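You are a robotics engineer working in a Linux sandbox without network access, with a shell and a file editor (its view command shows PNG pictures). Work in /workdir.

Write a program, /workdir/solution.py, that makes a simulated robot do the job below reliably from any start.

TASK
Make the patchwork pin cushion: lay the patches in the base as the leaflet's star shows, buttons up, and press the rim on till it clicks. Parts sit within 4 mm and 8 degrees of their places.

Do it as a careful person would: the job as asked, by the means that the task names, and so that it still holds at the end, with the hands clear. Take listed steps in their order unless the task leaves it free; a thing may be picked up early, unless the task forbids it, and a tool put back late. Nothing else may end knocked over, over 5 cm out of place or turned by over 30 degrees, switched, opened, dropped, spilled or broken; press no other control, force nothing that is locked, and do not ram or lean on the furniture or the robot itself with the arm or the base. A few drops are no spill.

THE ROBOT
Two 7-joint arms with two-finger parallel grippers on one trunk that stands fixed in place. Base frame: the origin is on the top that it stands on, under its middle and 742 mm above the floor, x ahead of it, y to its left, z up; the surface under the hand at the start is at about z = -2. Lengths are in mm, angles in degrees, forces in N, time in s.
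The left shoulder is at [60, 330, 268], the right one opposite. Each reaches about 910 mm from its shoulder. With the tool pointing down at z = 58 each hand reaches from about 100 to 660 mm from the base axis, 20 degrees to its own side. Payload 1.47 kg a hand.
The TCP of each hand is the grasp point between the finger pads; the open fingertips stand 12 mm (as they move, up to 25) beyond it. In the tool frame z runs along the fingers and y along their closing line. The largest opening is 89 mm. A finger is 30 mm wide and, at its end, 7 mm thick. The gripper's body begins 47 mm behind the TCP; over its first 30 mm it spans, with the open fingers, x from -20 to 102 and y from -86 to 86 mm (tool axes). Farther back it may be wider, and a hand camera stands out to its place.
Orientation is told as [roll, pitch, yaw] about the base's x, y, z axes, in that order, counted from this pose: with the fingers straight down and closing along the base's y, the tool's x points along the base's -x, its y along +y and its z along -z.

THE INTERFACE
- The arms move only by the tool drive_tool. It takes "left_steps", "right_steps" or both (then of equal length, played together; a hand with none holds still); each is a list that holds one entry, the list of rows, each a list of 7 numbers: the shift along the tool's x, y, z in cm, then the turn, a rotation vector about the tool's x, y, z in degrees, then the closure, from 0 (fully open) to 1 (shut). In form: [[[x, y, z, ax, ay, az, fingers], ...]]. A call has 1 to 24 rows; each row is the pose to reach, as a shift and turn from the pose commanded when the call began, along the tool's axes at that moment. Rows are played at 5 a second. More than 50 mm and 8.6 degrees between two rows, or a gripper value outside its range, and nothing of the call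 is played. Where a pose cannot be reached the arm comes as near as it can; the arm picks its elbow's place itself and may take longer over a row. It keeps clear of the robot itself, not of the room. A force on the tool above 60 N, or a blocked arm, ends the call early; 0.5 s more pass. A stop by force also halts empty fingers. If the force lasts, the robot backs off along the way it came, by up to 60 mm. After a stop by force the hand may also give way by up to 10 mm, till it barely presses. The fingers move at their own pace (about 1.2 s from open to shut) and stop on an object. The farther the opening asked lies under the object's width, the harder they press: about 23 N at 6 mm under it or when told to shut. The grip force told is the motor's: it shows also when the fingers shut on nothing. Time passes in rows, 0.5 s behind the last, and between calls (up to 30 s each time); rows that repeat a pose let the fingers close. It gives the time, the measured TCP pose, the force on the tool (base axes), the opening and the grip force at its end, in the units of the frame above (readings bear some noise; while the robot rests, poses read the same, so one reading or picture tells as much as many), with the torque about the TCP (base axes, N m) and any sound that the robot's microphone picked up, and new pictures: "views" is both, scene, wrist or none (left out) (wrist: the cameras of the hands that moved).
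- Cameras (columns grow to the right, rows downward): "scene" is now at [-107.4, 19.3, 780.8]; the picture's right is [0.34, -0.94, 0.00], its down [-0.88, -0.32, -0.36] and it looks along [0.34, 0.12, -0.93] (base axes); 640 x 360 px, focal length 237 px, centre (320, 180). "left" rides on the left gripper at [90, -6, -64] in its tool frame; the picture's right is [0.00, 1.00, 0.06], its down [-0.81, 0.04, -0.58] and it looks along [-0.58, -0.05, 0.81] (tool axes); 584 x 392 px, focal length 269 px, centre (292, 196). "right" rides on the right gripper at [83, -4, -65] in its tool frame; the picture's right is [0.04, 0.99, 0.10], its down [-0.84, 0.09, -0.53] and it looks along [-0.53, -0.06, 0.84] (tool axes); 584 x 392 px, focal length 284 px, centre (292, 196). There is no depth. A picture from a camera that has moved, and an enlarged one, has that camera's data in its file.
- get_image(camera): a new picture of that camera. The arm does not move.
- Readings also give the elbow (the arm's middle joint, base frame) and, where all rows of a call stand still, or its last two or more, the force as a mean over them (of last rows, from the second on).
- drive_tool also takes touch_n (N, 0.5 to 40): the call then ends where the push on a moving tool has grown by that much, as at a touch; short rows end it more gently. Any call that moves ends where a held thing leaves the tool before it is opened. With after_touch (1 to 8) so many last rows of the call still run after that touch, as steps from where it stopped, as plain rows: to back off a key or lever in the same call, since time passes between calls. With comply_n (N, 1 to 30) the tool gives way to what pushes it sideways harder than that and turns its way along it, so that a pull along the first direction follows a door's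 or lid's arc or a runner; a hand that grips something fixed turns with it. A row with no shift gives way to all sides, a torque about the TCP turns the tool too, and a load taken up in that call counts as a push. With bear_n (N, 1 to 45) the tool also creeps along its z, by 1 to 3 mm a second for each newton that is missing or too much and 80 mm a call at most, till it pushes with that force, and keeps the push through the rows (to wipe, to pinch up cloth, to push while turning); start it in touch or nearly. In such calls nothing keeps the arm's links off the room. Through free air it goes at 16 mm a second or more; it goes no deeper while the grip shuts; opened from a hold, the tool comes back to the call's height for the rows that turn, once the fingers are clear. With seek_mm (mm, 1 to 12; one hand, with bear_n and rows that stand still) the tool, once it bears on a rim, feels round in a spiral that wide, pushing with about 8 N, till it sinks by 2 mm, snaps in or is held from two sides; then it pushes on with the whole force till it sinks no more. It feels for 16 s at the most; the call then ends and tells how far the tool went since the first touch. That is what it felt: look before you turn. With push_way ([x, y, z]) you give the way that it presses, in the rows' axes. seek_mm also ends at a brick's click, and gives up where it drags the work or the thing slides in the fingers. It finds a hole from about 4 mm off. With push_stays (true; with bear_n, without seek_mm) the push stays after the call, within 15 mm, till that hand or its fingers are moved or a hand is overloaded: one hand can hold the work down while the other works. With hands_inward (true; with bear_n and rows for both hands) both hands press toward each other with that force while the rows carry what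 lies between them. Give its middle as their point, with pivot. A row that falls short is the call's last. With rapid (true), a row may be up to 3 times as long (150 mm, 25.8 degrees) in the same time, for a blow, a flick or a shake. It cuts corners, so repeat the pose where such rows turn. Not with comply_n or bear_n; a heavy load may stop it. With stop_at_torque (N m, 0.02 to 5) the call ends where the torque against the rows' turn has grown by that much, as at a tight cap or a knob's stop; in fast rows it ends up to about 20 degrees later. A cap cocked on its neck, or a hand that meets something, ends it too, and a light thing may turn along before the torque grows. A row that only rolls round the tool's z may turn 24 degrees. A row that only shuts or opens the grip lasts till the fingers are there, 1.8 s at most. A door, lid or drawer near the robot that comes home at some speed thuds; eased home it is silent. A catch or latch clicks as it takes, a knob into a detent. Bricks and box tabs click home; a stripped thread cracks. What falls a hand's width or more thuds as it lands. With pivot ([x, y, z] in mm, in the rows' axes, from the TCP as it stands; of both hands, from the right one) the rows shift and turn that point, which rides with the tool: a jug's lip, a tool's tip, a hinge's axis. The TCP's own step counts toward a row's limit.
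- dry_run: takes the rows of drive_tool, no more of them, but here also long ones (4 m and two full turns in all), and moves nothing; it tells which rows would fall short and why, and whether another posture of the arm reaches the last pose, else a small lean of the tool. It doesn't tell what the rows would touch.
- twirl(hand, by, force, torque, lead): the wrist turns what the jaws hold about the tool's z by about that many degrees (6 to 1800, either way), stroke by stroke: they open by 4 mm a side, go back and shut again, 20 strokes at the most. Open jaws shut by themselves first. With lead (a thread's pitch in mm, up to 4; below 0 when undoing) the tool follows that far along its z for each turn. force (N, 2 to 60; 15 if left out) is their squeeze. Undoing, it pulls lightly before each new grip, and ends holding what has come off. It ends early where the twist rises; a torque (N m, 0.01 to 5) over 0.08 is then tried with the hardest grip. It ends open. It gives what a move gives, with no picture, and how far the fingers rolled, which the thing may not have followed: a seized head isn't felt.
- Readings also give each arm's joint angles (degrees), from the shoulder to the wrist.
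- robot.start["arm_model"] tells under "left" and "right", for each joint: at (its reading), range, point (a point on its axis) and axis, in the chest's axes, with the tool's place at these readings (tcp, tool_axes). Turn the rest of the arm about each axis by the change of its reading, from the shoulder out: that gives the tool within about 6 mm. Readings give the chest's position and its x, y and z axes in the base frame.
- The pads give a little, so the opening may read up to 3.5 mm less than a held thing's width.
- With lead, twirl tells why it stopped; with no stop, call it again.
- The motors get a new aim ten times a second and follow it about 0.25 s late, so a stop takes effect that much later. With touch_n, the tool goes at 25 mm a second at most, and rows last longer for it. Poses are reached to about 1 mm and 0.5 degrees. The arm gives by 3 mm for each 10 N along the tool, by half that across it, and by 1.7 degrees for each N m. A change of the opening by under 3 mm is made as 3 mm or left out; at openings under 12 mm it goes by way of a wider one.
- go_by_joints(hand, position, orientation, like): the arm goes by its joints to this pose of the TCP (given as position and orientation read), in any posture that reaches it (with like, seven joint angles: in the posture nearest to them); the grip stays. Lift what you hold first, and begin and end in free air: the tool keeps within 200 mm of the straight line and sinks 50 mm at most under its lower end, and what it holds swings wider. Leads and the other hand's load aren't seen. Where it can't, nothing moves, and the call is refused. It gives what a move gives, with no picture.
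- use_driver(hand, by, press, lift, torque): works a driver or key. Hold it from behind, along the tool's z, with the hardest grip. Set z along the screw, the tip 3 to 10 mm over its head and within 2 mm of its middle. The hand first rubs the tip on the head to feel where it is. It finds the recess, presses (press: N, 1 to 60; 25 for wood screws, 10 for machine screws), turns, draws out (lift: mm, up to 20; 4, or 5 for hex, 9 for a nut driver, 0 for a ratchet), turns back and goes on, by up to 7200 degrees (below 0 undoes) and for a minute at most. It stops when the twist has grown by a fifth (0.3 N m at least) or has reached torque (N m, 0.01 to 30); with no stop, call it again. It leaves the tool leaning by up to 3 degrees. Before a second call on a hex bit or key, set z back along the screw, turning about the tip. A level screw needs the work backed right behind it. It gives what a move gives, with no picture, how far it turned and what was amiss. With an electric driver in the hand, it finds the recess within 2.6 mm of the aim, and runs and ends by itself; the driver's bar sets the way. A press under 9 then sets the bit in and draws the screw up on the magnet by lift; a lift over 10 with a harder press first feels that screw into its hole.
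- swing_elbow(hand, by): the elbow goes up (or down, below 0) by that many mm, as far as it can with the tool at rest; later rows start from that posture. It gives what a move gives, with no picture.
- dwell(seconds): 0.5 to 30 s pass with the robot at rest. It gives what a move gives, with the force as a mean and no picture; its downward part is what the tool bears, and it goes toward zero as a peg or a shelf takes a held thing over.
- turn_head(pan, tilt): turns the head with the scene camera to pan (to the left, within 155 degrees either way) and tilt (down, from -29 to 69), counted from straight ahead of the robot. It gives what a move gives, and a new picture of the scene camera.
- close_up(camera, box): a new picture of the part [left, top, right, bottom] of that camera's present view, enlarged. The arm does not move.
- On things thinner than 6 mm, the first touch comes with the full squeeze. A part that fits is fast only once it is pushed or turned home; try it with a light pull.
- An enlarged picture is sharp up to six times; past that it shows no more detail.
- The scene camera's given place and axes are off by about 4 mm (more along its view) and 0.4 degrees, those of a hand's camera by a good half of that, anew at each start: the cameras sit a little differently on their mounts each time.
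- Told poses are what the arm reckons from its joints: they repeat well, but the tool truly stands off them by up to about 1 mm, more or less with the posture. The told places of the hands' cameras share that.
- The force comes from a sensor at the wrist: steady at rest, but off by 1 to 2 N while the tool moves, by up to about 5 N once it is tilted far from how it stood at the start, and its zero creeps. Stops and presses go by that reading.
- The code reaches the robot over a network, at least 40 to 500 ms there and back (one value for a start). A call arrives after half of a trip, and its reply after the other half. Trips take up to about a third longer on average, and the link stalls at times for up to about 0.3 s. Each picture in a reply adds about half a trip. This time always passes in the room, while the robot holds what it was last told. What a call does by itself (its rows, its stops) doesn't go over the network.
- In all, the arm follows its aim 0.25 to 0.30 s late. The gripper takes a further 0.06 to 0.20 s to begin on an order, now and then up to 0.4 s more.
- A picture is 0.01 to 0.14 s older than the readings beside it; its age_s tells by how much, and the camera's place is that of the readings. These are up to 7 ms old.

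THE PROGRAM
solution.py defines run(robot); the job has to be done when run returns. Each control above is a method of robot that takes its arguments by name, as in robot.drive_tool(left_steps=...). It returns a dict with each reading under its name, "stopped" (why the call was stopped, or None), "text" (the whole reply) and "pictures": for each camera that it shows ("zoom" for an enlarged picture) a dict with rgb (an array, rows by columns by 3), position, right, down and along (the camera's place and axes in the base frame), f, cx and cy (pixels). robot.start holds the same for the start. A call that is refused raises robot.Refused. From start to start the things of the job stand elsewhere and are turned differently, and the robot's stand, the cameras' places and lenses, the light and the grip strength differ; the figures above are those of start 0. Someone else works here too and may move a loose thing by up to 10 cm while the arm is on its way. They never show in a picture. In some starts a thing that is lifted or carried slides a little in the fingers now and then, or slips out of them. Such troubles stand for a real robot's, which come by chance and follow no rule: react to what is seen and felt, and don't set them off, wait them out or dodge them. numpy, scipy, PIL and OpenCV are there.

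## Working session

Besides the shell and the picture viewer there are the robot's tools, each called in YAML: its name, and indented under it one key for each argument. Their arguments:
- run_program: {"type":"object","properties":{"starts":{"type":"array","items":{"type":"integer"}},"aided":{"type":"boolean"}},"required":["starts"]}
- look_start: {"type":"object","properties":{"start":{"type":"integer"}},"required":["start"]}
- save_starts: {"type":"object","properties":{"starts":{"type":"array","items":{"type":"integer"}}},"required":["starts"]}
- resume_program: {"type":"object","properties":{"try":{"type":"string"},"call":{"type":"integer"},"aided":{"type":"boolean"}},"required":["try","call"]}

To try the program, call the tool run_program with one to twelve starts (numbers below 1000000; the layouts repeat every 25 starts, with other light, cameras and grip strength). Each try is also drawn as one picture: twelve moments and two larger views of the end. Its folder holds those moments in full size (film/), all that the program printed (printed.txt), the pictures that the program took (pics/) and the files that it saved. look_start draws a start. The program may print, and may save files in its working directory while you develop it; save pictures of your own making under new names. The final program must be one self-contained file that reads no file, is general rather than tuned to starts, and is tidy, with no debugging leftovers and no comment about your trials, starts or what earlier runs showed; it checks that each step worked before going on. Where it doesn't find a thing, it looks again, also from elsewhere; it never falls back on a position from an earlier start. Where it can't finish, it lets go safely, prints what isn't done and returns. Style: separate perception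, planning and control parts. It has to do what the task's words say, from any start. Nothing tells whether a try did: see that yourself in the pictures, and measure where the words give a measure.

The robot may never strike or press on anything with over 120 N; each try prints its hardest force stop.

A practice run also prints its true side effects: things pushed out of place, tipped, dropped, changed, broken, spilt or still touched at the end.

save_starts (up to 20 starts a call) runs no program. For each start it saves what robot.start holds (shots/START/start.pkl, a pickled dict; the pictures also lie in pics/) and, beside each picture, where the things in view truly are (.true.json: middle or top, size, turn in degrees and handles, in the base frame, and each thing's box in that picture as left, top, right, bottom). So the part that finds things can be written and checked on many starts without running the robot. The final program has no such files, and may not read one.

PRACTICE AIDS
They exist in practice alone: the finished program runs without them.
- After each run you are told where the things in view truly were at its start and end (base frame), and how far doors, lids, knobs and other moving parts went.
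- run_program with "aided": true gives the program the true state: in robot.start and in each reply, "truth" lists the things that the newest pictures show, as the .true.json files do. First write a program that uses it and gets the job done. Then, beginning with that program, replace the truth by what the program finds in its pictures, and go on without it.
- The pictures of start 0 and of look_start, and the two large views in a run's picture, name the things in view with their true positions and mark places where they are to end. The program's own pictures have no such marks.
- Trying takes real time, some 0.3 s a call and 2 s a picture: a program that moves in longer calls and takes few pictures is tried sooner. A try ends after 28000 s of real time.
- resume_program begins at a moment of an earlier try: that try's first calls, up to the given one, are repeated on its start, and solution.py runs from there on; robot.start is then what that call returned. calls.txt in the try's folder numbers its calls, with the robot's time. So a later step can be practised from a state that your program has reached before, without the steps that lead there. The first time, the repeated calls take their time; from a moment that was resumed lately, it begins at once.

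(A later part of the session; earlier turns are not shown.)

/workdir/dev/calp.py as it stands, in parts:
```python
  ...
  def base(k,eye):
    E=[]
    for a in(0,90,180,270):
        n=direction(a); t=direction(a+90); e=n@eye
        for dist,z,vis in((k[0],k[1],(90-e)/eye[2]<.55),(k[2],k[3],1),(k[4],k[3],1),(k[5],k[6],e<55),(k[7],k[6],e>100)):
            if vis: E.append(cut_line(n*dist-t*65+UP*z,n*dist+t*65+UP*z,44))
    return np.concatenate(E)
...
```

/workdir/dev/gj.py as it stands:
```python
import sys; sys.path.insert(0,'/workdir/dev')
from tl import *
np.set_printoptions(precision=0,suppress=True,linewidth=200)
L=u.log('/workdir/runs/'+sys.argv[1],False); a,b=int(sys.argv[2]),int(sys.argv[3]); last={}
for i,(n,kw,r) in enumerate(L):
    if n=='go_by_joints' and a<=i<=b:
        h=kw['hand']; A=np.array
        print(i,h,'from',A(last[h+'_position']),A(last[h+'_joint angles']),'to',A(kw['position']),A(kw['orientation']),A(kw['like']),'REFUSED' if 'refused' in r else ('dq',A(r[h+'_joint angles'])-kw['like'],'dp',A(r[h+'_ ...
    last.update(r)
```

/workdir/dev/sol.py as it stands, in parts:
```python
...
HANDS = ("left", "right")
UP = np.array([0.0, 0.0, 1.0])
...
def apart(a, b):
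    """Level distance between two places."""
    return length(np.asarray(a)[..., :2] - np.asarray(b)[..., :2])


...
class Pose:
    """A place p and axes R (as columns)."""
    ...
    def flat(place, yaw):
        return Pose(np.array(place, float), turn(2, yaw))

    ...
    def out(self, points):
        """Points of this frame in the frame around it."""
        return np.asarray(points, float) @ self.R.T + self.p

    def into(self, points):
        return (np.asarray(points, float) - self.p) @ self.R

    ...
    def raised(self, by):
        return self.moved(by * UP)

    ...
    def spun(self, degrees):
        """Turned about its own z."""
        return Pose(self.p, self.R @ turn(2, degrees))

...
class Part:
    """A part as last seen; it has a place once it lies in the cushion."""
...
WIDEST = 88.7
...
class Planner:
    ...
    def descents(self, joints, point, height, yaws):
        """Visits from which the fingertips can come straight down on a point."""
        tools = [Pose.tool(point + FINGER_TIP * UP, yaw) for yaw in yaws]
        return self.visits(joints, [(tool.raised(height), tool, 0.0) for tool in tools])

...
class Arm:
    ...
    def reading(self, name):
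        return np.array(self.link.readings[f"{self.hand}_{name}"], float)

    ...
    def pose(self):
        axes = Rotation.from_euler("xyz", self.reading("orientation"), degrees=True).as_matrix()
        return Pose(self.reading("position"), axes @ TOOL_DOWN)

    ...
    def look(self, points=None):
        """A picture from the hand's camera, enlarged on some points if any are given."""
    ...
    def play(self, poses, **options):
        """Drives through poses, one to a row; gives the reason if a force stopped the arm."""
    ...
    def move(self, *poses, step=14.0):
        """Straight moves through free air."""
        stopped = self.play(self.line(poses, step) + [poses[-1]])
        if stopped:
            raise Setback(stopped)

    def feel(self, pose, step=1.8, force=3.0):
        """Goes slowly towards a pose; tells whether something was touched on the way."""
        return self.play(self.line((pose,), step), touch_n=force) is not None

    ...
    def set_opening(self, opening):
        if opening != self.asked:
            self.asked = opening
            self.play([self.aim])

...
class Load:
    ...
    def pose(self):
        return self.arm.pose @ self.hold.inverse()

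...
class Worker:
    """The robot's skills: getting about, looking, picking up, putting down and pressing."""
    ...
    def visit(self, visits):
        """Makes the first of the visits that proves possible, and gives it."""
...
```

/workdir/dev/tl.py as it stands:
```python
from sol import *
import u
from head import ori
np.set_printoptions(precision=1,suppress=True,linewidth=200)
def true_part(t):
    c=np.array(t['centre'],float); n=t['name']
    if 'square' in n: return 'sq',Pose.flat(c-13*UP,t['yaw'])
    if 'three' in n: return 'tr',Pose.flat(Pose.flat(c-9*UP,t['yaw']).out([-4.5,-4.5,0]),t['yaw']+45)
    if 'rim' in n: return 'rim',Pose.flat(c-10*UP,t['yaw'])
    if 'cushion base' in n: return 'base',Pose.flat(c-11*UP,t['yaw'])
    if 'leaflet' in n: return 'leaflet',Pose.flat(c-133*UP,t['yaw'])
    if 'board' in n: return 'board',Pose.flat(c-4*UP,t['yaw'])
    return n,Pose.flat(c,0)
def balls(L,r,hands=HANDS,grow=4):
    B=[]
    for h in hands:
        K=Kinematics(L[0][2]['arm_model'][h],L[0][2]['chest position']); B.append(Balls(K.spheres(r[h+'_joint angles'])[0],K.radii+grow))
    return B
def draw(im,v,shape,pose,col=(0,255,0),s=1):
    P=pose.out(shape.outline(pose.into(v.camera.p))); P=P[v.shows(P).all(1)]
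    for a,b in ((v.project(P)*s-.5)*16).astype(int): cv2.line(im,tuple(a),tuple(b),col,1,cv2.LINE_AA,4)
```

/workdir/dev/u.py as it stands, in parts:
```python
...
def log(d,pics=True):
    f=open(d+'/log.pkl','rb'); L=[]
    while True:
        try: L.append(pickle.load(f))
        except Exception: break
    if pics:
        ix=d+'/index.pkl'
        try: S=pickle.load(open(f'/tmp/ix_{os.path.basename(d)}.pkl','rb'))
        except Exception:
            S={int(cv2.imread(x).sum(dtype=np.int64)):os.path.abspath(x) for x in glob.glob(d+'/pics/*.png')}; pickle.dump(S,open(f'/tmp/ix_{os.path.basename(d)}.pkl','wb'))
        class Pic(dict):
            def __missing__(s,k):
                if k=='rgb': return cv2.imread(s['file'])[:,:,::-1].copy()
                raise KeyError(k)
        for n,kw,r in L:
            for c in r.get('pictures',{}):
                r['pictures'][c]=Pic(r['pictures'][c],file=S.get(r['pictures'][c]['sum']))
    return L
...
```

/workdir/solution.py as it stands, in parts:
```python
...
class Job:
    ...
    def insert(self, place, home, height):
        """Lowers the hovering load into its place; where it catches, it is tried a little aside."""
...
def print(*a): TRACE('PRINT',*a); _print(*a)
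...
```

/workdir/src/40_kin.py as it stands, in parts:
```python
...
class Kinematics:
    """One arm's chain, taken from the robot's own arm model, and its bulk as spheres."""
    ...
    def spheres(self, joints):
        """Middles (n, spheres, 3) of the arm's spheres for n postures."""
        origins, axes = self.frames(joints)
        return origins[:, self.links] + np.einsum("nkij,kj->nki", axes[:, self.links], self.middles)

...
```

```bash
cd /workdir; cat dev/head.py | head -70; echo ....; tail -45 runs/010_start0/solution.py; python - <<'E'
import sys; sys.path.insert(0,'/workdir/dev')
import u
L=u.log('/workdir/runs/018_start0',False)
for i in range(373,378):
    n,kw,r=L[i]; print(i,n,[k for k in kw],r['time'],r['stopped']); print('   ',[l for l in r['text'].split('\n') if 'right_pos' in l or 'left_pos' in l or 'force' in l or 'heard' in l or not l.startswith(('left_','right_','chest','head','time'))])
E
```

```text
import numpy as np, cv2, json
from scipy.spatial.transform import Rotation as Rot
R0=np.diag([-1.,1,-1])
def ori(rpy): return Rot.from_euler('xyz',rpy,degrees=True).as_matrix()@R0
class H:
    def __init__(s,robot):
        s.r=robot; s.last=robot.start
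        s.p={h:np.array(robot.start[h+'_position']) for h in('left','right')}
        s.R={h:ori(robot.start[h+'_orientation']) for h in('left','right')}
        s.g={'left':0,'right':0}
    def go(s,h,p,R=None,g=None,step=45,**kw):
        R=s.R[h] if R is None else R
        if g is not None: s.g[h]=g
        while True:
            d=s.R[h].T@(np.array(p)-s.p[h]); w=Rot.from_matrix(s.R[h].T@R).as_rotvec(degrees=True)
            n=int(max(1,np.ceil(np.linalg.norm(d)/step),np.ceil(np.linalg.norm(w)/8)))
            m=min(n,23)
            rows=[[*(d*i/n/10),*(w*i/n),s.g[h]] for i in range(1,m+1)]; rows.append(rows[-1])
            r=s.r.drive_tool(**{h+'_steps':[[[float(x) for x in r] for r in rows]]},**(kw if m==n else {}))
            s.p[h]=s.p[h]+s.R[h]@d*m/n; s.R[h]=s.R[h]@Rot.from_rotvec(w*m/n,degrees=True).as_matrix()
            s.last=r
            if r['stopped']: s.p[h]=np.array(r[h+'_position']); s.R[h]=ori(r[h+'_orientation']); return r
            if m==n: return r
....
            n=int(max(1,np.ceil(np.linalg.norm(d)/step),np.ceil(np.linalg.norm(w)/8)))
            m=min(n,23)
            rows=[[*(d*i/n/10),*(w*i/n),s.g[h]] for i in range(1,m+1)]; rows.append(rows[-1])
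            r=s.r.drive_tool(**{h+'_steps':[[[float(x) for x in r] for r in rows]]},**(kw if m==n else {}))
            s.p[h]=s.p[h]+s.R[h]@d*m/n; s.R[h]=s.R[h]@Rot.from_rotvec(w*m/n,degrees=True).as_matrix()
            s.last=r
            if r['stopped']: s.p[h]=np.array(r[h+'_position']); s.R[h]=ori(r[h+'_orientation']); return r
            if m==n: return r

def rpy(R): return Rot.from_matrix(R@R0).as_euler('xyz',degrees=True).tolist()
def run(robot):
    robot=Logged(robot); h=H(robot)
    K={a:Kinematics(robot.start['arm_model'][a],robot.start['chest position']) for a in HANDS}
    def J(a,P):
        Q=K[a].postures(P); q=Q[np.argmin(np.abs(Q[:,2])+.5*np.abs(Q[:,4]))]
        r=robot.go_by_joints(hand=a,position=P.p.tolist(),orientation=rpy(P.R),like=q.tolist()); h.p[a]=P.p.copy(); h.R[a]=P.R.copy(); say(a,r,'J'); return r
    def say(a,r,tag):
        t=[t for t in r.get('truth') or [] if 'rim' in t['name']]
        print(tag,r['time'],r[a+'_position'],r[a+'_joint angles'],'F',r[a+'_wrist_force'],'o',r[a+'_opening'],r['stopped'],{k:v for k,v in r.items() if 'sound' in k or 'hear' in k},t)
    def G(a,p,tag,**kw):
        r=h.go(a,p,**kw); say(a,r,tag); return r
    J('left',Pose.tool(at_height(K['left'].shoulder+430*direction(75),340),255))
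    G('left',h.p['left'],'g',g=1); G('right',h.p['right'],'g',g=.55)
    r=robot.turn_head(pan=0,tilt=62)
    J('right',Pose.tool([380,-150,420],-25,80)); robot.get_image(camera='right')
    v=View(robot.get_image(camera='scene')['pictures']['scene'])
    J('right',Pose.tool([480,0,450],-90,50))
    robot.close_up(camera='scene',box=v.box(np.array([[480,y,z] for z in(420,780) for y in (-330,80)])))
    rim=Pose.flat([360,-179,6],-2); base=Pose.flat([263,174,6],2)
    g=Pose.tool([0,-80,37],180)
    J('right',(rim@g).raised(70))
    for i in range(2):
        r=robot.drive_tool(right_steps=[[[0,0,0,0,0,0,.55]]*10],views='wrist'); say('right',r,'still')
    G('right',(rim@g).p,'down',step=6,views='wrist')
    G('right',(rim@g).p,'grip',g=1); G('right',(rim@g).raised(60).p,'lift',step=15,views='both')
    P=base.spun(90)@g
    J('right',P.raised(70)); G('right',P.raised(30).p,'hover',views='both')
    G('right',P.raised(2).p,'set',step=1.4,touch_n=4,views='both')
    G('right',h.p['right'],'open',g=.6); G('right',h.p['right']+40*UP,'up',views='both');  G('right',h.p['right'],'shut',g=1)
    for k,f in ((90,15),(90,44),(270,44),(0,44),(180,44)):
        p=(base.spun(k)@g).p
        G('right',p+50*UP,'over'); G('right',p+30*UP,'near'); G('right',p+2*UP,'touch',step=2,touch_n=3)
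        r=robot.drive_tool(right_steps=[[[0,0,0,0,0,0,1]]*10],bear_n=f,views='both'); say('right',r,'bear'); print(r['text'][:200] if k!=90 else r['text'][:2500])
        h.p['right']=np.array(r['right_position']); G('right',p+50*UP,'off',views='wrist')
    J('right',Pose.tool([300,20,70],100,-20)); robot.get_image(camera='right')
373 drive_tool ['right_steps'] 622.2 None
    ['left_position: [61.5, 809.3, 330.6]', 'left_wrist_force: [0.3, -0.9, 0.2]', 'left_grip_force: 0.1', 'right_position: [341.3, 183.8, 76.3]', 'right_wrist_force: [-0.1, -0.2, -0.8]', 'right_grip_force: 19.0', "right joints allow a turn about the tool's z of: [320.0, -90.0]"]
374 drive_tool ['right_steps', 'touch_n'] 624.7 stopped in row 9 (right hand): the force on the tool changed by as much as was asked; the commanded pose now lies on the row's line, as far along as the tool got
    ['left_position: [61.5, 809.3, 330.7]', 'left_wrist_force: [0.4, -0.8, 0.0]', 'left_grip_force: 0.1', 'right_position: [341.7, 184.7, 61.9]', 'right_wrist_force: [-0.1, -0.3, 0.1]', 'right_grip_force: 19.1', "right joints allow a turn about the tool's z of: [320.0, -90.0]", "stopped in row 9 (right hand): the force on the tool changed by as much as was asked; the commanded pose now lies on the row's line, as far along as the tool got"]
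375 drive_tool ['right_steps', 'bear_n'] 627.2 None
    ['left_position: [61.3, 809.2, 330.9]', 'left_wrist_force: [0.4, -0.8, 0.2]', 'left_mean force: [0.35, -0.81, 0.1]', 'left_grip_force: 0.0', 'right_position: [342.4, 185.5, 60.5]', 'right_wrist_force: [-10.9, -22.3, 44.8]', 'right_mean force: [-8.51, -17.08, 34.39]', 'right_grip_force: 16.9', "right joints allow a turn about the tool's z of: [320.0, -90.0]"]
376 drive_tool ['right_steps'] 629.0 None
    ['left_position: [61.5, 809.2, 330.7]', 'left_wrist_force: [0.3, -0.9, 0.1]', 'left_grip_force: 0.1', 'right_position: [341.8, 183.9, 76.0]', 'right_wrist_force: [0.3, -0.5, -1.3]', 'right_grip_force: 18.4', "right joints allow a turn about the tool's z of: [320.0, -90.0]", 'heard: snap']
377 go_by_joints ['hand', 'position', 'orientation', 'like'] 630.6 None
    ['left_position: [61.5, 809.3, 330.7]', 'left_wrist_force: [0.3, -0.7, 0.0]', 'left_grip_force: 0.1', 'right_position: [311.2, 178.6, 186.8]', 'right_wrist_force: [-0.5, -0.4, -1.1]', 'right_grip_force: 18.7']
```

```bash
cd /workdir; cat dev/ex6.py; cat > dev/ex7.py <<'E'

def run(robot):
    start=dict(robot.start); start['pictures']={h:robot.get_image(camera=h)['pictures'][h] for h in HANDS}
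    class R2:
        def __getattr__(s,n): return start if n=='start' else getattr(robot,n)
    w=Worker(R2())
    B={592:(Pose.flat([592.8,-7.6,1.8],78),Pose.flat([249,-12,-7],82)),263:(Pose.flat([263,173.5,5.8],1.9),Pose.flat([602,233,-2],-87)),318:(Pose.flat([318,72,3.8],84.3),Pose.flat([660,100,-4],-96))}
    h=min(HANDS,key=lambda h:w.arms[h].pose.p[2]); base,leaf=min(B.values(),key=lambda b:abs(apart(b[0].p,w.arms[h].pose.p)-82.7))
    w.scene.leaflet=leaf; w.scene.base=base; w.scene.table=base.p[2]-8; w.scene.parts=[Part('base',base)]; w.busy={h}
    for side in (0,180):
        point=base.spun(side).out((47,47,31))
        v=w.visit(w.planner.descents(w.joints,point-13*UP,50,[base.yaw+45,base.yaw+225])); arm=w.arms[v.hand]
        arm.set_opening(WIDEST)
        arm.move(v.pose.raised(-36))
        print('touch',arm.feel(v.pose.raised(-56),step=1.5),base.into(arm.pose.p),w.link.clicked)
        for f in (6,10,14,18,23,28,35,45):
            arm.play([arm.aim]*10,bear_n=f,push_stays=True)
            print(f,base.into(arm.pose.p),arm.reading('wrist_force'),arm.reading('wrist_torque')*1000,w.link.clicked)
            if w.link.clicked: break
        arm.look(); arm.move(arm.aim.raised(50)); print(base.into(arm.pose.p),w.link.clicked)
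        if w.link.clicked: break
E
cat dev/sol.py dev/ex7.py > solution.py
```

```text
def run(robot):
    link=Link(robot)
    link.readings['pictures']={h:robot.get_image(camera=h)['pictures'][h] for h in HANDS}
    arm=Arm(link,'left'); arm.asked=23; oth=Arm(link,'right'); K=oth.kinematics
    t=arm.pose; P=t.out([0,0,28.]); side=t.R[:,1]*(1 if t.R[1,1]<0 else -1)
    best=None
    for pitch in (-15,-25,-35):
      tool=Pose.tool(P,heading(-side),pitch); tool=tool.moved(-tool.R@(HAND_CAMERA+260*np.array([-0.30,0,0.954])))
      print(pitch,tool.p,len(K.postures(tool)))
    side=unit(np.array([side[0],side[1],0]))
    tool=Pose.tool(P,heading(-side),-35); tool=tool.moved(-tool.R@(HAND_CAMERA+300*np.array([-0.45,0,0.893])))
    if not len(K.postures(tool)):
        tool=Pose.tool(P,heading(side),82); tool=tool.moved(-tool.R@(HAND_CAMERA+300*np.array([-0.3,0,0.954])))
    Q=K.postures(tool); print(tool.p,len(Q)); q=Q[(abs(Q[:,2])+abs(Q[:,0]-30)).argmin()]; print(q)
    hi=tool.raised(300); Qh=K.postures(hi); qh=Qh[travel(q,Qh).argmin()]
    oth.asked=88; oth.play([oth.aim])
    oth.follow([qh],hi); oth.follow([q],tool)
    def show(n):
        for a in (oth,arm):
            v=a.look(surroundings(Pose.flat(P-12*UP,0),30))
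        tt=min(link.readings['truth'],key=lambda t:apart(t['centre'],P)); print(n,tt,arm.opening)
    show('open')
    for o in (12.3,7):
        arm.set_opening(23); arm.set_opening(o); show(o)
```

resume_program:
  try: "018_start2"
  call: 342

```text
start 2: the program crashed; ended at 632 s after 16 calls; force stops 0; side effects: none; picture: runs/019_start2/film.png
truly, at the start (base frame, mm): square patch middle [469.0, 128.0, 14.0], turned -43.0 degrees; square patch middle [584.0, -333.0, 14.0], turned 74.0 degrees; square patch middle [400.0, -212.0, 14.0], turned 83.0 degrees; square patch middle [864.0, 228.0, 6.0], turned -107.0 degrees; square patch middle [487.0, -312.0, 14.0], turned 75.0 degrees; three-cornered patch middle [604.0, -261.0, 10.0], turned 82.0 degrees; three-cornered patch middle [687.0, 120.0, 10.0], turned 80.0 degrees; three-cornered patch middle [258.0, -273.0, 2.0], turned 41.0 degrees; three-cornered patch middle [506.0, -240.0, 10.0], turned 83.0 degrees; three-cornered patch middle [617.0, -167.0, 10.0], turned -106.0 degrees; three-cornered patch middle [927.0, 301.0, 2.0], turned -23.0 degrees; three-cornered patch middle [513.0, -146.0, 10.0], turned -104.0 degrees; three-cornered patch middle [430.0, -39.0, 10.0], turned -98.0 degrees; cushion rim middle [515.0, 272.0, 11.0], turned -107.0 degrees; pin cushion leaflet middle [249.0, -12.0, 126.0], turned 82.0 degrees; brown project board middle [548.0, 2.0, -2.0], turned 78.0 degrees
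truly, at the end (base frame, mm): square patch middle [594.0, -6.0, 24.0], turned -102.0 degrees; square patch middle [556.0, 51.0, 24.0], turned 77.0 degrees; square patch middle [535.0, -44.0, 24.0], turned 78.0 degrees; square patch middle [651.0, 31.0, 24.0], turned 168.0 degrees; square patch middle [630.0, -65.0, 24.0], turned 78.0 degrees; three-cornered patch middle [637.0, -8.0, 20.0], turned -102.0 degrees; three-cornered patch middle [548.0, -5.0, 20.0], turned 78.0 degrees; three-cornered patch middle [590.0, -51.0, 20.0], turned 168.0 degrees; three-cornered patch middle [595.0, 38.0, 20.0], turned -12.0 degrees; three-cornered patch middle [542.0, 12.0, 20.0], turned -103.0 degrees; three-cornered patch middle [611.0, 45.0, 20.0], turned 169.0 degrees; three-cornered patch middle [574.0, -59.0, 20.0], turned -12.0 degrees; three-cornered patch middle [644.0, -25.0, 20.0], turned 77.0 degrees; cushion rim middle [593.0, -7.0, 23.0], turned 168.0 degrees; brown project board middle [548.0, 2.0, -2.0], turned 78.0 degrees; weighted cushion base middle [593.0, -7.0, 13.0], turned 78.0 degrees
touch True [47.3 46.5 43. ] False
6 [47.5 46.3 42.6] [-1.   0.4  5.3] [-180.  -20.   10.] False
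10 [48.8 45.7 42.2] [-2.1 -0.6 10.3] [-380.   10.   10.] False
14 [49.3 45.  41.8] [-3.1 -0.6 13.7] [-450.   80.  -30.] False
18 [49.7 44.8 41.6] [-3.5 -1.4 17.7] [-530.  140.  -20.] False
23 [50.5 44.4 41.6] [-3.6 -1.5 22.2] [-600.  300.  -30.] False
28 [50.7 43.8 41.2] [-5.3 -2.8 27.9] [-780.  560.  -40.] False
35 [51.5 42.9 41.1] [-6.9 -5.1 34.5] [-910.  880.   60.] False
45 [52.1 42.4 40.7] [-10.   -6.5  44.7] [-1090.  1200.     0.] False
Traceback (most recent call last):
  File "solution.py", line 1904, in run
    arm.look(); arm.move(arm.aim.raised(50)); print(base.into(arm.pose.p),w.link.clicked)
                ~~~~~~~~^^^^^^^^^^^^^^^^^^^^
  File "solution.py", line 1419, in move
    stopped = self.play(self.line(poses, step) + [poses[-1]])
  File "solution.py", line 1397, in play
    raise Setback(reply["stopped"])
<run_path>.Setback: stopped in row 5 (right hand): the held thing left the tool; the commanded pose is now the measured one
```

```bash
cd /workdir; cat > dev/exh.py <<'E'

def setup(robot):
    start=dict(robot.start); start['pictures']={h:robot.get_image(camera=h)['pictures'][h] for h in HANDS}
    class R2:
        def __getattr__(s,n): return start if n=='start' else getattr(robot,n)
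    w=Worker(R2())
    B={592:(Pose.flat([592.8,-7.6,1.8],78),Pose.flat([249,-12,-7],82)),263:(Pose.flat([263,173.5,5.8],1.9),Pose.flat([602,233,-2],-87)),318:(Pose.flat([318,72,3.8],84.3),Pose.flat([660,100,-4],-96))}
    h=min(HANDS,key=lambda h:w.arms[h].pose.p[2]); base,leaf=min(B.values(),key=lambda b:abs(apart(b[0].p,w.arms[h].pose.p)-82.7))
    w.scene.leaflet=leaf; w.scene.base=base; w.scene.table=base.p[2]-8; w.scene.parts=[Part('base',base)]; w.busy={h}
    return w,base
E
cat > dev/ex7.py <<'E'

def run(robot):
    w,base=setup(robot)
    for side in (90,270):
        point=base.spun(side).out((47,47,31))
        v=w.visit(w.planner.descents(w.joints,point-13*UP,50,[base.yaw+side+45,base.yaw+side+225])); arm=w.arms[v.hand]
        arm.set_opening(WIDEST)
        arm.move(v.pose.raised(-36))
        print('touch',arm.feel(v.pose.raised(-56),step=1.5),base.into(arm.pose.p),w.link.clicked)
        for f in (6,10,14,18,23,28,35,45,45):
            arm.play([arm.aim]*10,bear_n=f,push_stays=True)
            F=arm.reading('wrist_force'); T=arm.reading('wrist_torque')*1000-np.cross(-12*UP,F)
            print(f,base.into(arm.pose.p),arm.reading('orientation'),F,arm.pose.R.T@np.cross(UP,T)/F[2],arm.opening,w.link.clicked)
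            if w.link.clicked: break
        arm.look()
        try: arm.move(arm.aim.raised(60))
        except Setback as s: print(s); arm.move(arm.aim.raised(40))
        print(base.into(arm.pose.p),w.link.clicked)
        if w.link.clicked: break
E
cat dev/sol.py dev/exh.py dev/ex7.py > solution.py
```

```text
(no output)
```

resume_program:
  try: "018_start2"
  call: 342

```text
start 2: the program ran to its end; ended at 652 s after 26 calls; force stops 0; side effects: none; picture: runs/020_start2/film.png
truly, at the start (base frame, mm): square patch middle [469.0, 128.0, 14.0], turned -43.0 degrees; square patch middle [584.0, -333.0, 14.0], turned 74.0 degrees; square patch middle [400.0, -212.0, 14.0], turned 83.0 degrees; square patch middle [864.0, 228.0, 6.0], turned -107.0 degrees; square patch middle [487.0, -312.0, 14.0], turned 75.0 degrees; three-cornered patch middle [604.0, -261.0, 10.0], turned 82.0 degrees; three-cornered patch middle [687.0, 120.0, 10.0], turned 80.0 degrees; three-cornered patch middle [258.0, -273.0, 2.0], turned 41.0 degrees; three-cornered patch middle [506.0, -240.0, 10.0], turned 83.0 degrees; three-cornered patch middle [617.0, -167.0, 10.0], turned -106.0 degrees; three-cornered patch middle [927.0, 301.0, 2.0], turned -23.0 degrees; three-cornered patch middle [513.0, -146.0, 10.0], turned -104.0 degrees; three-cornered patch middle [430.0, -39.0, 10.0], turned -98.0 degrees; cushion rim middle [515.0, 272.0, 11.0], turned -107.0 degrees; pin cushion leaflet middle [249.0, -12.0, 126.0], turned 82.0 degrees; brown project board middle [548.0, 2.0, -2.0], turned 78.0 degrees
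truly, at the end (base frame, mm): square patch middle [595.0, -5.0, 24.0], turned -102.0 degrees; square patch middle [557.0, 52.0, 24.0], turned 78.0 degrees; square patch middle [537.0, -44.0, 24.0], turned 78.0 degrees; square patch middle [652.0, 32.0, 24.0], turned 168.0 degrees; square patch middle [632.0, -64.0, 24.0], turned 78.0 degrees; three-cornered patch middle [638.0, -7.0, 20.0], turned -102.0 degrees; three-cornered patch middle [550.0, -4.0, 20.0], turned 78.0 degrees; three-cornered patch middle [592.0, -50.0, 20.0], turned 168.0 degrees; three-cornered patch middle [597.0, 39.0, 20.0], turned -12.0 degrees; three-cornered patch middle [543.0, 12.0, 20.0], turned -102.0 degrees; three-cornered patch middle [612.0, 46.0, 20.0], turned 169.0 degrees; three-cornered patch middle [576.0, -58.0, 20.0], turned -12.0 degrees; three-cornered patch middle [645.0, -24.0, 20.0], turned 78.0 degrees; cushion rim middle [595.0, -6.0, 21.0], turned 168.0 degrees; weighted cushion base middle [595.0, -6.0, 13.0], turned 78.0 degrees; brown project board middle [549.0, 2.0, -2.0], turned 78.0 degrees
touch True [-47.1  46.8  43.2] False
6 [-46.5  46.5  42.9] [   0.     0.2 -147. ] [-1.7 -0.7  6.3] [ 4.9 13.   0. ] 89.2 False
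10 [-46.3  46.3  42.8] [   0.1    0.3 -146.9] [-3.9 -2.  10. ] [0.6 9.5 0. ] 89.2 False
14 [-46.1  45.7  42.2] [   0.1    0.5 -146.9] [-5.2 -2.4 14.7] [1.3 5.8 0. ] 89.2 False
18 [-45.1  45.4  41.7] [   0.2    0.5 -146.9] [-5.9 -3.1 17.9] [-0.9  5.6  0. ] 89.2 False
23 [-44.6  45.   41.5] [   0.2    0.5 -146.8] [-7.1 -3.7 21.5] [-3.1  7.7 -0. ] 89.6 False
28 [-44.1  44.6  41.4] [   0.1    0.6 -146.6] [-9.6 -5.  27.8] [-3.5  3.7 -0. ] 90.0 False
35 [-43.6  44.   40.9] [   0.2    0.6 -146.7] [-11.9  -6.6  34.6] [-4.6  2.9 -0. ] 90.4 False
45 [-42.8  43.1  40.6] [   0.1    0.7 -146.6] [-16.2  -8.7  45.6] [-6.7  3.1 -0.1] 90.8 False
45 [-42.5  42.2  40.3] [   0.1    0.8 -146.7] [-14.3  -7.9  44.7] [-8.8  3.2 -0.1] 91.2 False
stopped in row 5 (right hand): the held thing left the tool; the commanded pose is now the measured one
[-47.1  46.7 107.6] False
touch True [ 47.3 -47.1  43.2] False
6 [ 47.7 -48.   42.8] [   0.     0.1 -147. ] [-1.6  0.4  7.1] [-20.2  17.9  -0. ] 89.2 False
10 [ 47.8 -48.3  42.7] [   0.     0.1 -147. ] [-3.3 -0.7  9.9] [-14.   10.4  -0. ] 89.2 False
14 [ 48.2 -47.9  41.7] [   0.     0.2 -147. ] [-5.9 -2.4 13.4] [-9.2  7.5 -0. ] 89.2 True
[ 47.2 -47.1  91.9] True
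```

```bash
cd /workdir; sed -i 's/for side in (90,270):/for side,fs in ((270,(6,10,12,14,16,18,20)),(90,(6,10,12,14,16,18,20)),(270,(10,14,18,23,28,35,45)),(90,(6,10,14,18,23,28,35,45))):/; s/for f in (6,10,14,18,23,28,35,45,45):/for f in fs:/' dev/ex7.py; cat dev/sol.py dev/exh.py dev/ex7.py > solution.py
```

```text
(no output)
```

resume_program:
  try: "018_start2"
  call: 342

```text
start 2: the program ran to its end; ended at 649 s after 24 calls; force stops 0; side effects: none; picture: runs/021_start2/film.png
truly, at the start (base frame, mm): square patch middle [469.0, 128.0, 14.0], turned -43.0 degrees; square patch middle [584.0, -333.0, 14.0], turned 74.0 degrees; square patch middle [400.0, -212.0, 14.0], turned 83.0 degrees; square patch middle [864.0, 228.0, 6.0], turned -107.0 degrees; square patch middle [487.0, -312.0, 14.0], turned 75.0 degrees; three-cornered patch middle [604.0, -261.0, 10.0], turned 82.0 degrees; three-cornered patch middle [687.0, 120.0, 10.0], turned 80.0 degrees; three-cornered patch middle [258.0, -273.0, 2.0], turned 41.0 degrees; three-cornered patch middle [506.0, -240.0, 10.0], turned 83.0 degrees; three-cornered patch middle [617.0, -167.0, 10.0], turned -106.0 degrees; three-cornered patch middle [927.0, 301.0, 2.0], turned -23.0 degrees; three-cornered patch middle [513.0, -146.0, 10.0], turned -104.0 degrees; three-cornered patch middle [430.0, -39.0, 10.0], turned -98.0 degrees; cushion rim middle [515.0, 272.0, 11.0], turned -107.0 degrees; pin cushion leaflet middle [249.0, -12.0, 126.0], turned 82.0 degrees; brown project board middle [548.0, 2.0, -2.0], turned 78.0 degrees
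truly, at the end (base frame, mm): square patch middle [594.0, -6.0, 24.0], turned -102.0 degrees; square patch middle [556.0, 51.0, 24.0], turned 78.0 degrees; square patch middle [535.0, -45.0, 24.0], turned 78.0 degrees; square patch middle [651.0, 31.0, 24.0], turned 168.0 degrees; square patch middle [630.0, -65.0, 24.0], turned 78.0 degrees; three-cornered patch middle [637.0, -8.0, 20.0], turned -102.0 degrees; three-cornered patch middle [548.0, -5.0, 20.0], turned 78.0 degrees; three-cornered patch middle [591.0, -51.0, 20.0], turned 168.0 degrees; three-cornered patch middle [595.0, 38.0, 20.0], turned -12.0 degrees; three-cornered patch middle [541.0, 11.0, 20.0], turned -102.0 degrees; three-cornered patch middle [610.0, 46.0, 20.0], turned 169.0 degrees; three-cornered patch middle [575.0, -59.0, 20.0], turned -12.0 degrees; three-cornered patch middle [644.0, -25.0, 20.0], turned 78.0 degrees; cushion rim middle [593.0, -7.0, 21.0], turned 168.0 degrees; brown project board middle [548.0, 2.0, -2.0], turned 78.0 degrees; weighted cushion base middle [593.0, -7.0, 13.0], turned 78.0 degrees
touch True [ 47.1 -47.5  43.1] False
6 [ 47.5 -47.7  42.7] [   0.     0.1 -147.1] [-1.2 -0.3  6.1] [-24.3  20.7  -0. ] 89.2 False
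10 [ 47.6 -48.   43. ] [  -0.1    0.2 -147.2] [-2.7 -0.8  9.9] [-17.9  11.4  -0.1] 89.2 False
12 [ 48.  -48.4  42.1] [  -0.1    0.3 -147.2] [-2.5 -1.1 12.2] [-17.7   7.8  -0.1] 89.2 False
14 [ 48.  -48.6  42. ] [  -0.1    0.3 -147.2] [-3.7 -1.5 13.8] [-16.4   8.6  -0.1] 89.2 False
16 [ 48.2 -48.8  42. ] [  -0.1    0.2 -147.3] [-4.8 -2.5 15.4] [-14.1   4.8  -0.1] 89.2 False
18 [ 48.4 -49.   42.3] [  -0.2    0.3 -147.3] [-5.9 -3.1 17.9] [-13.3   4.3  -0.1] 89.6 False
20 [ 49.  -49.4  42.1] [  -0.1    0.4 -147.4] [-4.7 -2.4 19.5] [-14.7   6.5  -0.1] 89.6 False
[ 47.  -46.5  85.7] False
touch True [-46.9  47.   43.5] False
6 [-46.3  46.2  42.9] [  -0.1    0.3 -147.2] [-2.3 -0.4  6.2] [ 4.6 30.8 -0. ] 89.2 False
10 [-46.4  46.   42.8] [  -0.1    0.4 -147.2] [-3.5 -0.6  8.4] [ 4.3 20.2 -0. ] 89.2 False
12 [-46.2  45.7  42.1] [  -0.2    0.5 -147.2] [-5.1 -1.4 11.6] [ 2.3 11.  -0. ] 89.2 False
14 [-46.3  45.5  41.6] [  -0.1    0.2 -147.3] [-5.5 -2.7 13.5] [-8.  10.5 -0. ] 89.2 True
[-46.7  46.6  93.2] True
```

```bash
cd /workdir; python dev/gj.py 013_start4 40 50; cat > /tmp/b.py <<'E'
import sys; sys.path.insert(0,'/workdir/dev')
from tl import *
import glob,os
def clear(L,q,qo,h):
    o=HANDS[1-HANDS.index(h)]
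    K={x:Kinematics(L[0][2]['arm_model'][x],L[0][2]['chest position']) for x in HANDS}
    A=K[h].spheres(q)[0]; B=K[o].spheres(qo)[0]
    D=cdist(A,B)-K[h].radii[:,None]-K[o].radii
    i,j=np.unravel_index(D.argmin(),D.shape)
    return (round(D.min()),int(i),int(j))
for d in sorted(glob.glob('/workdir/runs/0'+sys.argv[1]+'*')):
    if not os.path.exists(d+'/log.pkl'): continue
    L=u.log(d,False); last={}
    for i,(n,kw,r) in enumerate(L):
        if n=='go_by_joints':
            h=kw['hand']; o=HANDS[1-HANDS.index(h)]; c=clear(L,kw['like'],last[o+'_joint angles'],h)
            if c[0]<60 or 'refused' in r: print(os.path.basename(d),i,h,np.round(kw['position']),np.round(kw['like']),'other',np.round(last[o+'_joint angles'])[:3],c,'REFUSED' if 'refused' in r else '')
        last.update(r)
E
python /tmp/b.py 1
```

```text
42 left from [336. 112. 119.] [ 36. -13.   2. 150.   1.  42. -56.] to [ 163. -223.  114.] [  -0.  -12. -177.] [ 67.  27.  10. 101.   9.  55.  73.] ('dq', array([ 0., -0., -0.,  0.,  0., -0., -0.]), 'dp', array([ 0., -0., -0.]), 5.3)
49 left from [ 166. -220.  104.] [ 67.  27.  10. 102.   9.  53.  73.] to [353.  16. 111.] [  0. -12. 146.] [ 44.  10.   1. 123.   3.  58.  10.] ('dq', array([-3.,  0.,  3.,  0., -1.,  0.,  0.]), 'dp', array([-0.,  1., -0.]), 2.3)
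013_start0 41 left [ 88. -88. 111.] [ 84.   1.   2. 137.  -0.  42.   8.] other [  26.   -0. -116.] (50, 34, 6) 
013_start0 145 left [443. 323. 206.] [ 24. -37. -19. 166.  78.   2. 110.] other [  26.   -0. -116.] (411, 6, 6) REFUSED
013_start0 146 left [448. 244. 206.] [ 47. -39. -37. 165.  62.   4.  -6.] other [  26.   -0. -116.] (429, 6, 6) REFUSED
013_start0 148 left [514. 283. 205.] [ 35. -16. -19. 151.  78.  -4. 142.] other [  26.   -0. -116.] (418, 6, 6) REFUSED
013_start0 149 left [550. 321. 219.] [ 29. -11. -18. 145.  78.  -3. 136.] other [  26.   -0. -116.] (414, 6, 6) REFUSED
013_start0 150 left [514. 282. 204.] [ 36. -16. -20. 151.  78.  -4. 119.] other [  26.   -0. -116.] (419, 6, 6) REFUSED
013_start0 151 left [544. 294. 217.] [ 32. -12. -19. 146.  78.  -3. 139.] other [  26.   -0. -116.] (416, 6, 6) REFUSED
013_start0 152 left [533. 269. 213.] [ 36. -13. -19. 147.  78.  -3. 143.] other [  26.   -0. -116.] (419, 6, 6) REFUSED
013_start0 154 left [514. 283. 205.] [ 35. -16. -19. 151.  78.  -4. 142.] other [  26.   -0. -116.] (418, 6, 6) REFUSED
013_start0 155 left [550. 321. 219.] [ 29. -11. -18. 145.  78.  -3. 136.] other [  26.   -0. -116.] (414, 6, 6) REFUSED
013_start0 156 left [514. 282. 204.] [ 36. -16. -20. 151.  78.  -4. 119.] other [  26.   -0. -116.] (419, 6, 6) REFUSED
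013_start0 157 left [544. 294. 217.] [ 32. -12. -19. 146.  78.  -3. 139.] other [  26.   -0. -116.] (416, 6, 6) REFUSED
013_start0 158 left [533. 269. 213.] [ 36. -13. -19. 147.  78.  -3. 143.] other [  26.   -0. -116.] (419, 6, 6) REFUSED
013_start0 160 left [514. 283. 205.] [ 35. -16. -19. 151.  78.  -4. 142.] other [  26.   -0. -116.] (418, 6, 6) REFUSED
013_start0 161 left [550. 321. 219.] [ 29. -11. -18. 145.  78.  -3. 136.] other [  26.   -0. -116.] (414, 6, 6) REFUSED
013_start0 162 left [514. 282. 204.] [ 36. -16. -20. 151.  78.  -4. 119.] other [  26.   -0. -116.] (419, 6, 6) REFUSED
013_start0 163 left [544. 294. 217.] [ 32. -12. -19. 146.  78.  -3. 139.] other [  26.   -0. -116.] (416, 6, 6) REFUSED
013_start0 164 left [533. 269. 213.] [ 36. -13. -19. 147.  78.  -3. 143.] other [  26.   -0. -116.] (419, 6, 6) REFUSED
013_start1 212 left [ 199. -291.   94.] [73. 42.  3. 78.  4. 62. 72.] other [  14.    0. -104.] (55, 31, 3) 
013_start1 217 left [ 200. -290.  106.] [77. 39.  0. 82. -0. 59. 77.] other [  14.    0. -104.] (45, 28, 4) 
013_start1 346 left [ 180. -152.   99.] [ 78.  15.  -1. 121.  -0.  44. -40.] other [  13.    0. -104.] (48, 34, 6) 
013_start1 418 left [ 182. -150.  102.] [ 75.  14.   0. 121.  -0.  45. -59.] other [  17.    1. -107.] (49, 34, 6) 
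013_start2 254 right [ 173. -634.  589.] [-22.  26. -66.  31. -15. 147. 105.] other [  13.   -0. -102.] (406, 6, 6) REFUSED
013_start2 327 left [ 159. -140.  327.] [ 74. -10.   8. 116. -13.  62.  14.] other [  23.    0. -113.] (44, 34, 8) 
013_start3 220 right [278. 222. 111.] [ 68.  30.   0.  95.  -0.  54. -56.] other [-42.   0. -48.] (46, 34, 6) 
013_start3 333 right [258.  90. 117.] [ 80.  20.  -4. 111. -24.  69. 138.] other [-42.   0. -48.] (-1, 26, 7) 
013_start4 42 left [ 163. -223.  114.] [ 67.  27.  10. 101.   9.  55.  73.] other [  26.   -0. -115.] (55, 31, 3) 
013_start4 84 right [195. 349. 114.] [75. 51. -1. 61. 13. 67. 94.] other [  22.   -0. -112.] (48, 30, 3) 
013_start4 141 right [187. 285. 111.] [ 78.  37.   0.  84.  -0.  59. 109.] other [  22.    0. -112.] (32, 29, 4) 
013_start4 186 right [219. 188. 111.] [ 73.  21.   0. 109.  -0.  49. -68.] other [  8.   1. -98.] (44, 34, 6) 
013_start4 266 left [ 193. -324.  114.] [ 77.  35.   1.  91.   7.  39. -23.] other [ -3.  -2. -85.] (21, 31, 3) 
013_start4 272 left [ 196. -323.  101.] [ 76.  36.   1.  92.   7.  38. -23.] other [ -3.  -1. -86.] (24, 31, 3) 
013_start4 278 left [ 196. -323.  101.] [ 76.  36.   1.  92.   7.  38. -23.] other [ -3.  -1. -86.] (24, 31, 3) 
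013_start4 284 left [ 196. -323.  101.] [ 76.  36.   1.  92.   7.  38. -23.] other [ -3.  -1. -86.] (24, 31, 3) 
013_start5 80 left [ 123. -204.  114.] [ 70.  19.  11. 115.  12.  44. 100.] other [  15.    1. -106.] (26, 29, 6) 
013_start5 234 right [171. 196. 102.] [  78.   19.    1.  116.   -6.   40. -140.] other [  16.    0. -107.] (40, 26, 8) 
013_start5 239 right [172. 195. 112.] [  78.   20.    0.  111.   -0.   49. -147.] other [  16.    0. -107.] (46, 30, 6) 
013_start5 311 right [165. 155. 101.] [ 77.  19.   2. 114.  -3.  54.  -8.] other [  16.    0. -107.] (40, 34, 3) 
013_start5 316 right [165. 154. 112.] [ 78.  13.  -0. 121.  -0.  46. -12.] other [  16.    0. -107.] (43, 34, 3) 
018_start0 41 left [ 88. -88. 111.] [ 84.   1.   2. 137.  -0.  42.   8.] other [  21.    0. -111.] (45, 34, 6) 
018_start0 200 right [206. 319. 111.] [ 77.  46.  -0.  70.   0.  65. 109.] other [  22.   -0. -112.] (40, 29, 4) 
018_start3 211 right [278. 222. 111.] [ 68.  30.   0.  95.  -0.  54. -56.] other [-37.  -0. -53.] (51, 34, 6) 
018_start3 259 right [260.  89. 116.] [ 77.  24.  -4. 105. -18.  75. 148.] other [-37.  -0. -53.] (12, 26, 7) 
018_start4 43 left [ 148. -224.  111.] [ 81.  25.   0. 104.  -0.  51. 114.] other [  8.  -1. -97.] (4, 28, 6) REFUSED
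018_start4 44 left [ 148. -224.  111.] [ 81.  25.   0. 104.  -0.  51. 129.] other [  8.  -1. -97.] (4, 28, 6) REFUSED
018_start4 45 left [ 148. -224.  111.] [ 81.  25.   0. 104.  -0.  51.  99.] other [  8.  -1. -97.] (4, 28, 6) REFUSED
018_start4 46 left [ 148. -224.  111.] [ 81.  25.   0. 104.  -0.  51. 144.] other [  8.  -1. -97.] (4, 28, 6) REFUSED
018_start4 48 left [ 148. -224.  111.] [ 81.  25.   0. 104.  -0.  51. 114.] other [  8.  -1. -97.] (4, 28, 6) REFUSED
018_start4 49 left [ 148. -224.  111.] [ 81.  25.   0. 104.  -0.  51. 129.] other [  8.  -1. -97.] (4, 28, 6) REFUSED
018_start4 50 left [ 148. -224.  111.] [ 81.  25.   0. 104.  -0.  51.  99.] other [  8.  -1. -97.] (4, 28, 6) REFUSED
018_start4 51 left [ 148. -224.  111.] [ 81.  25.   0. 104.  -0.  51. 144.] other [  8.  -1. -97.] (4, 28, 6) REFUSED
018_start4 53 left [ 148. -224.  111.] [ 81.  25.   0. 104.  -0.  51. 114.] other [  8.  -1. -97.] (4, 28, 6) REFUSED
018_start4 54 left [ 148. -224.  111.] [ 81.  25.   0. 104.  -0.  51. 129.] other [  8.  -1. -97.] (4, 28, 6) REFUSED
018_start4 55 left [ 148. -224.  111.] [ 81.  25.   0. 104.  -0.  51.  99.] other [  8.  -1. -97.] (4, 28, 6) REFUSED
018_start4 56 left [ 148. -224.  111.] [ 81.  25.   0. 104.  -0.  51. 144.] other [  8.  -1. -97.] (4, 28, 6) REFUSED
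018_start4 58 left [ 148. -224.  111.] [ 81.  25.   0. 104.  -0.  51. 114.] other [  8.  -1. -97.] (4, 28, 6) REFUSED
018_start4 59 left [ 148. -224.  111.] [ 81.  25.   0. 104.  -0.  51. 129.] other [  8.  -1. -97.] (4, 28, 6) REFUSED
018_start4 60 left [ 148. -224.  111.] [ 81.  25.   0. 104.  -0.  51.  99.] other [  8.  -1. -97.] (4, 28, 6) REFUSED
018_start4 61 left [ 148. -224.  111.] [ 81.  25.   0. 104.  -0.  51. 144.] other [  8.  -1. -97.] (4, 28, 6) REFUSED
```

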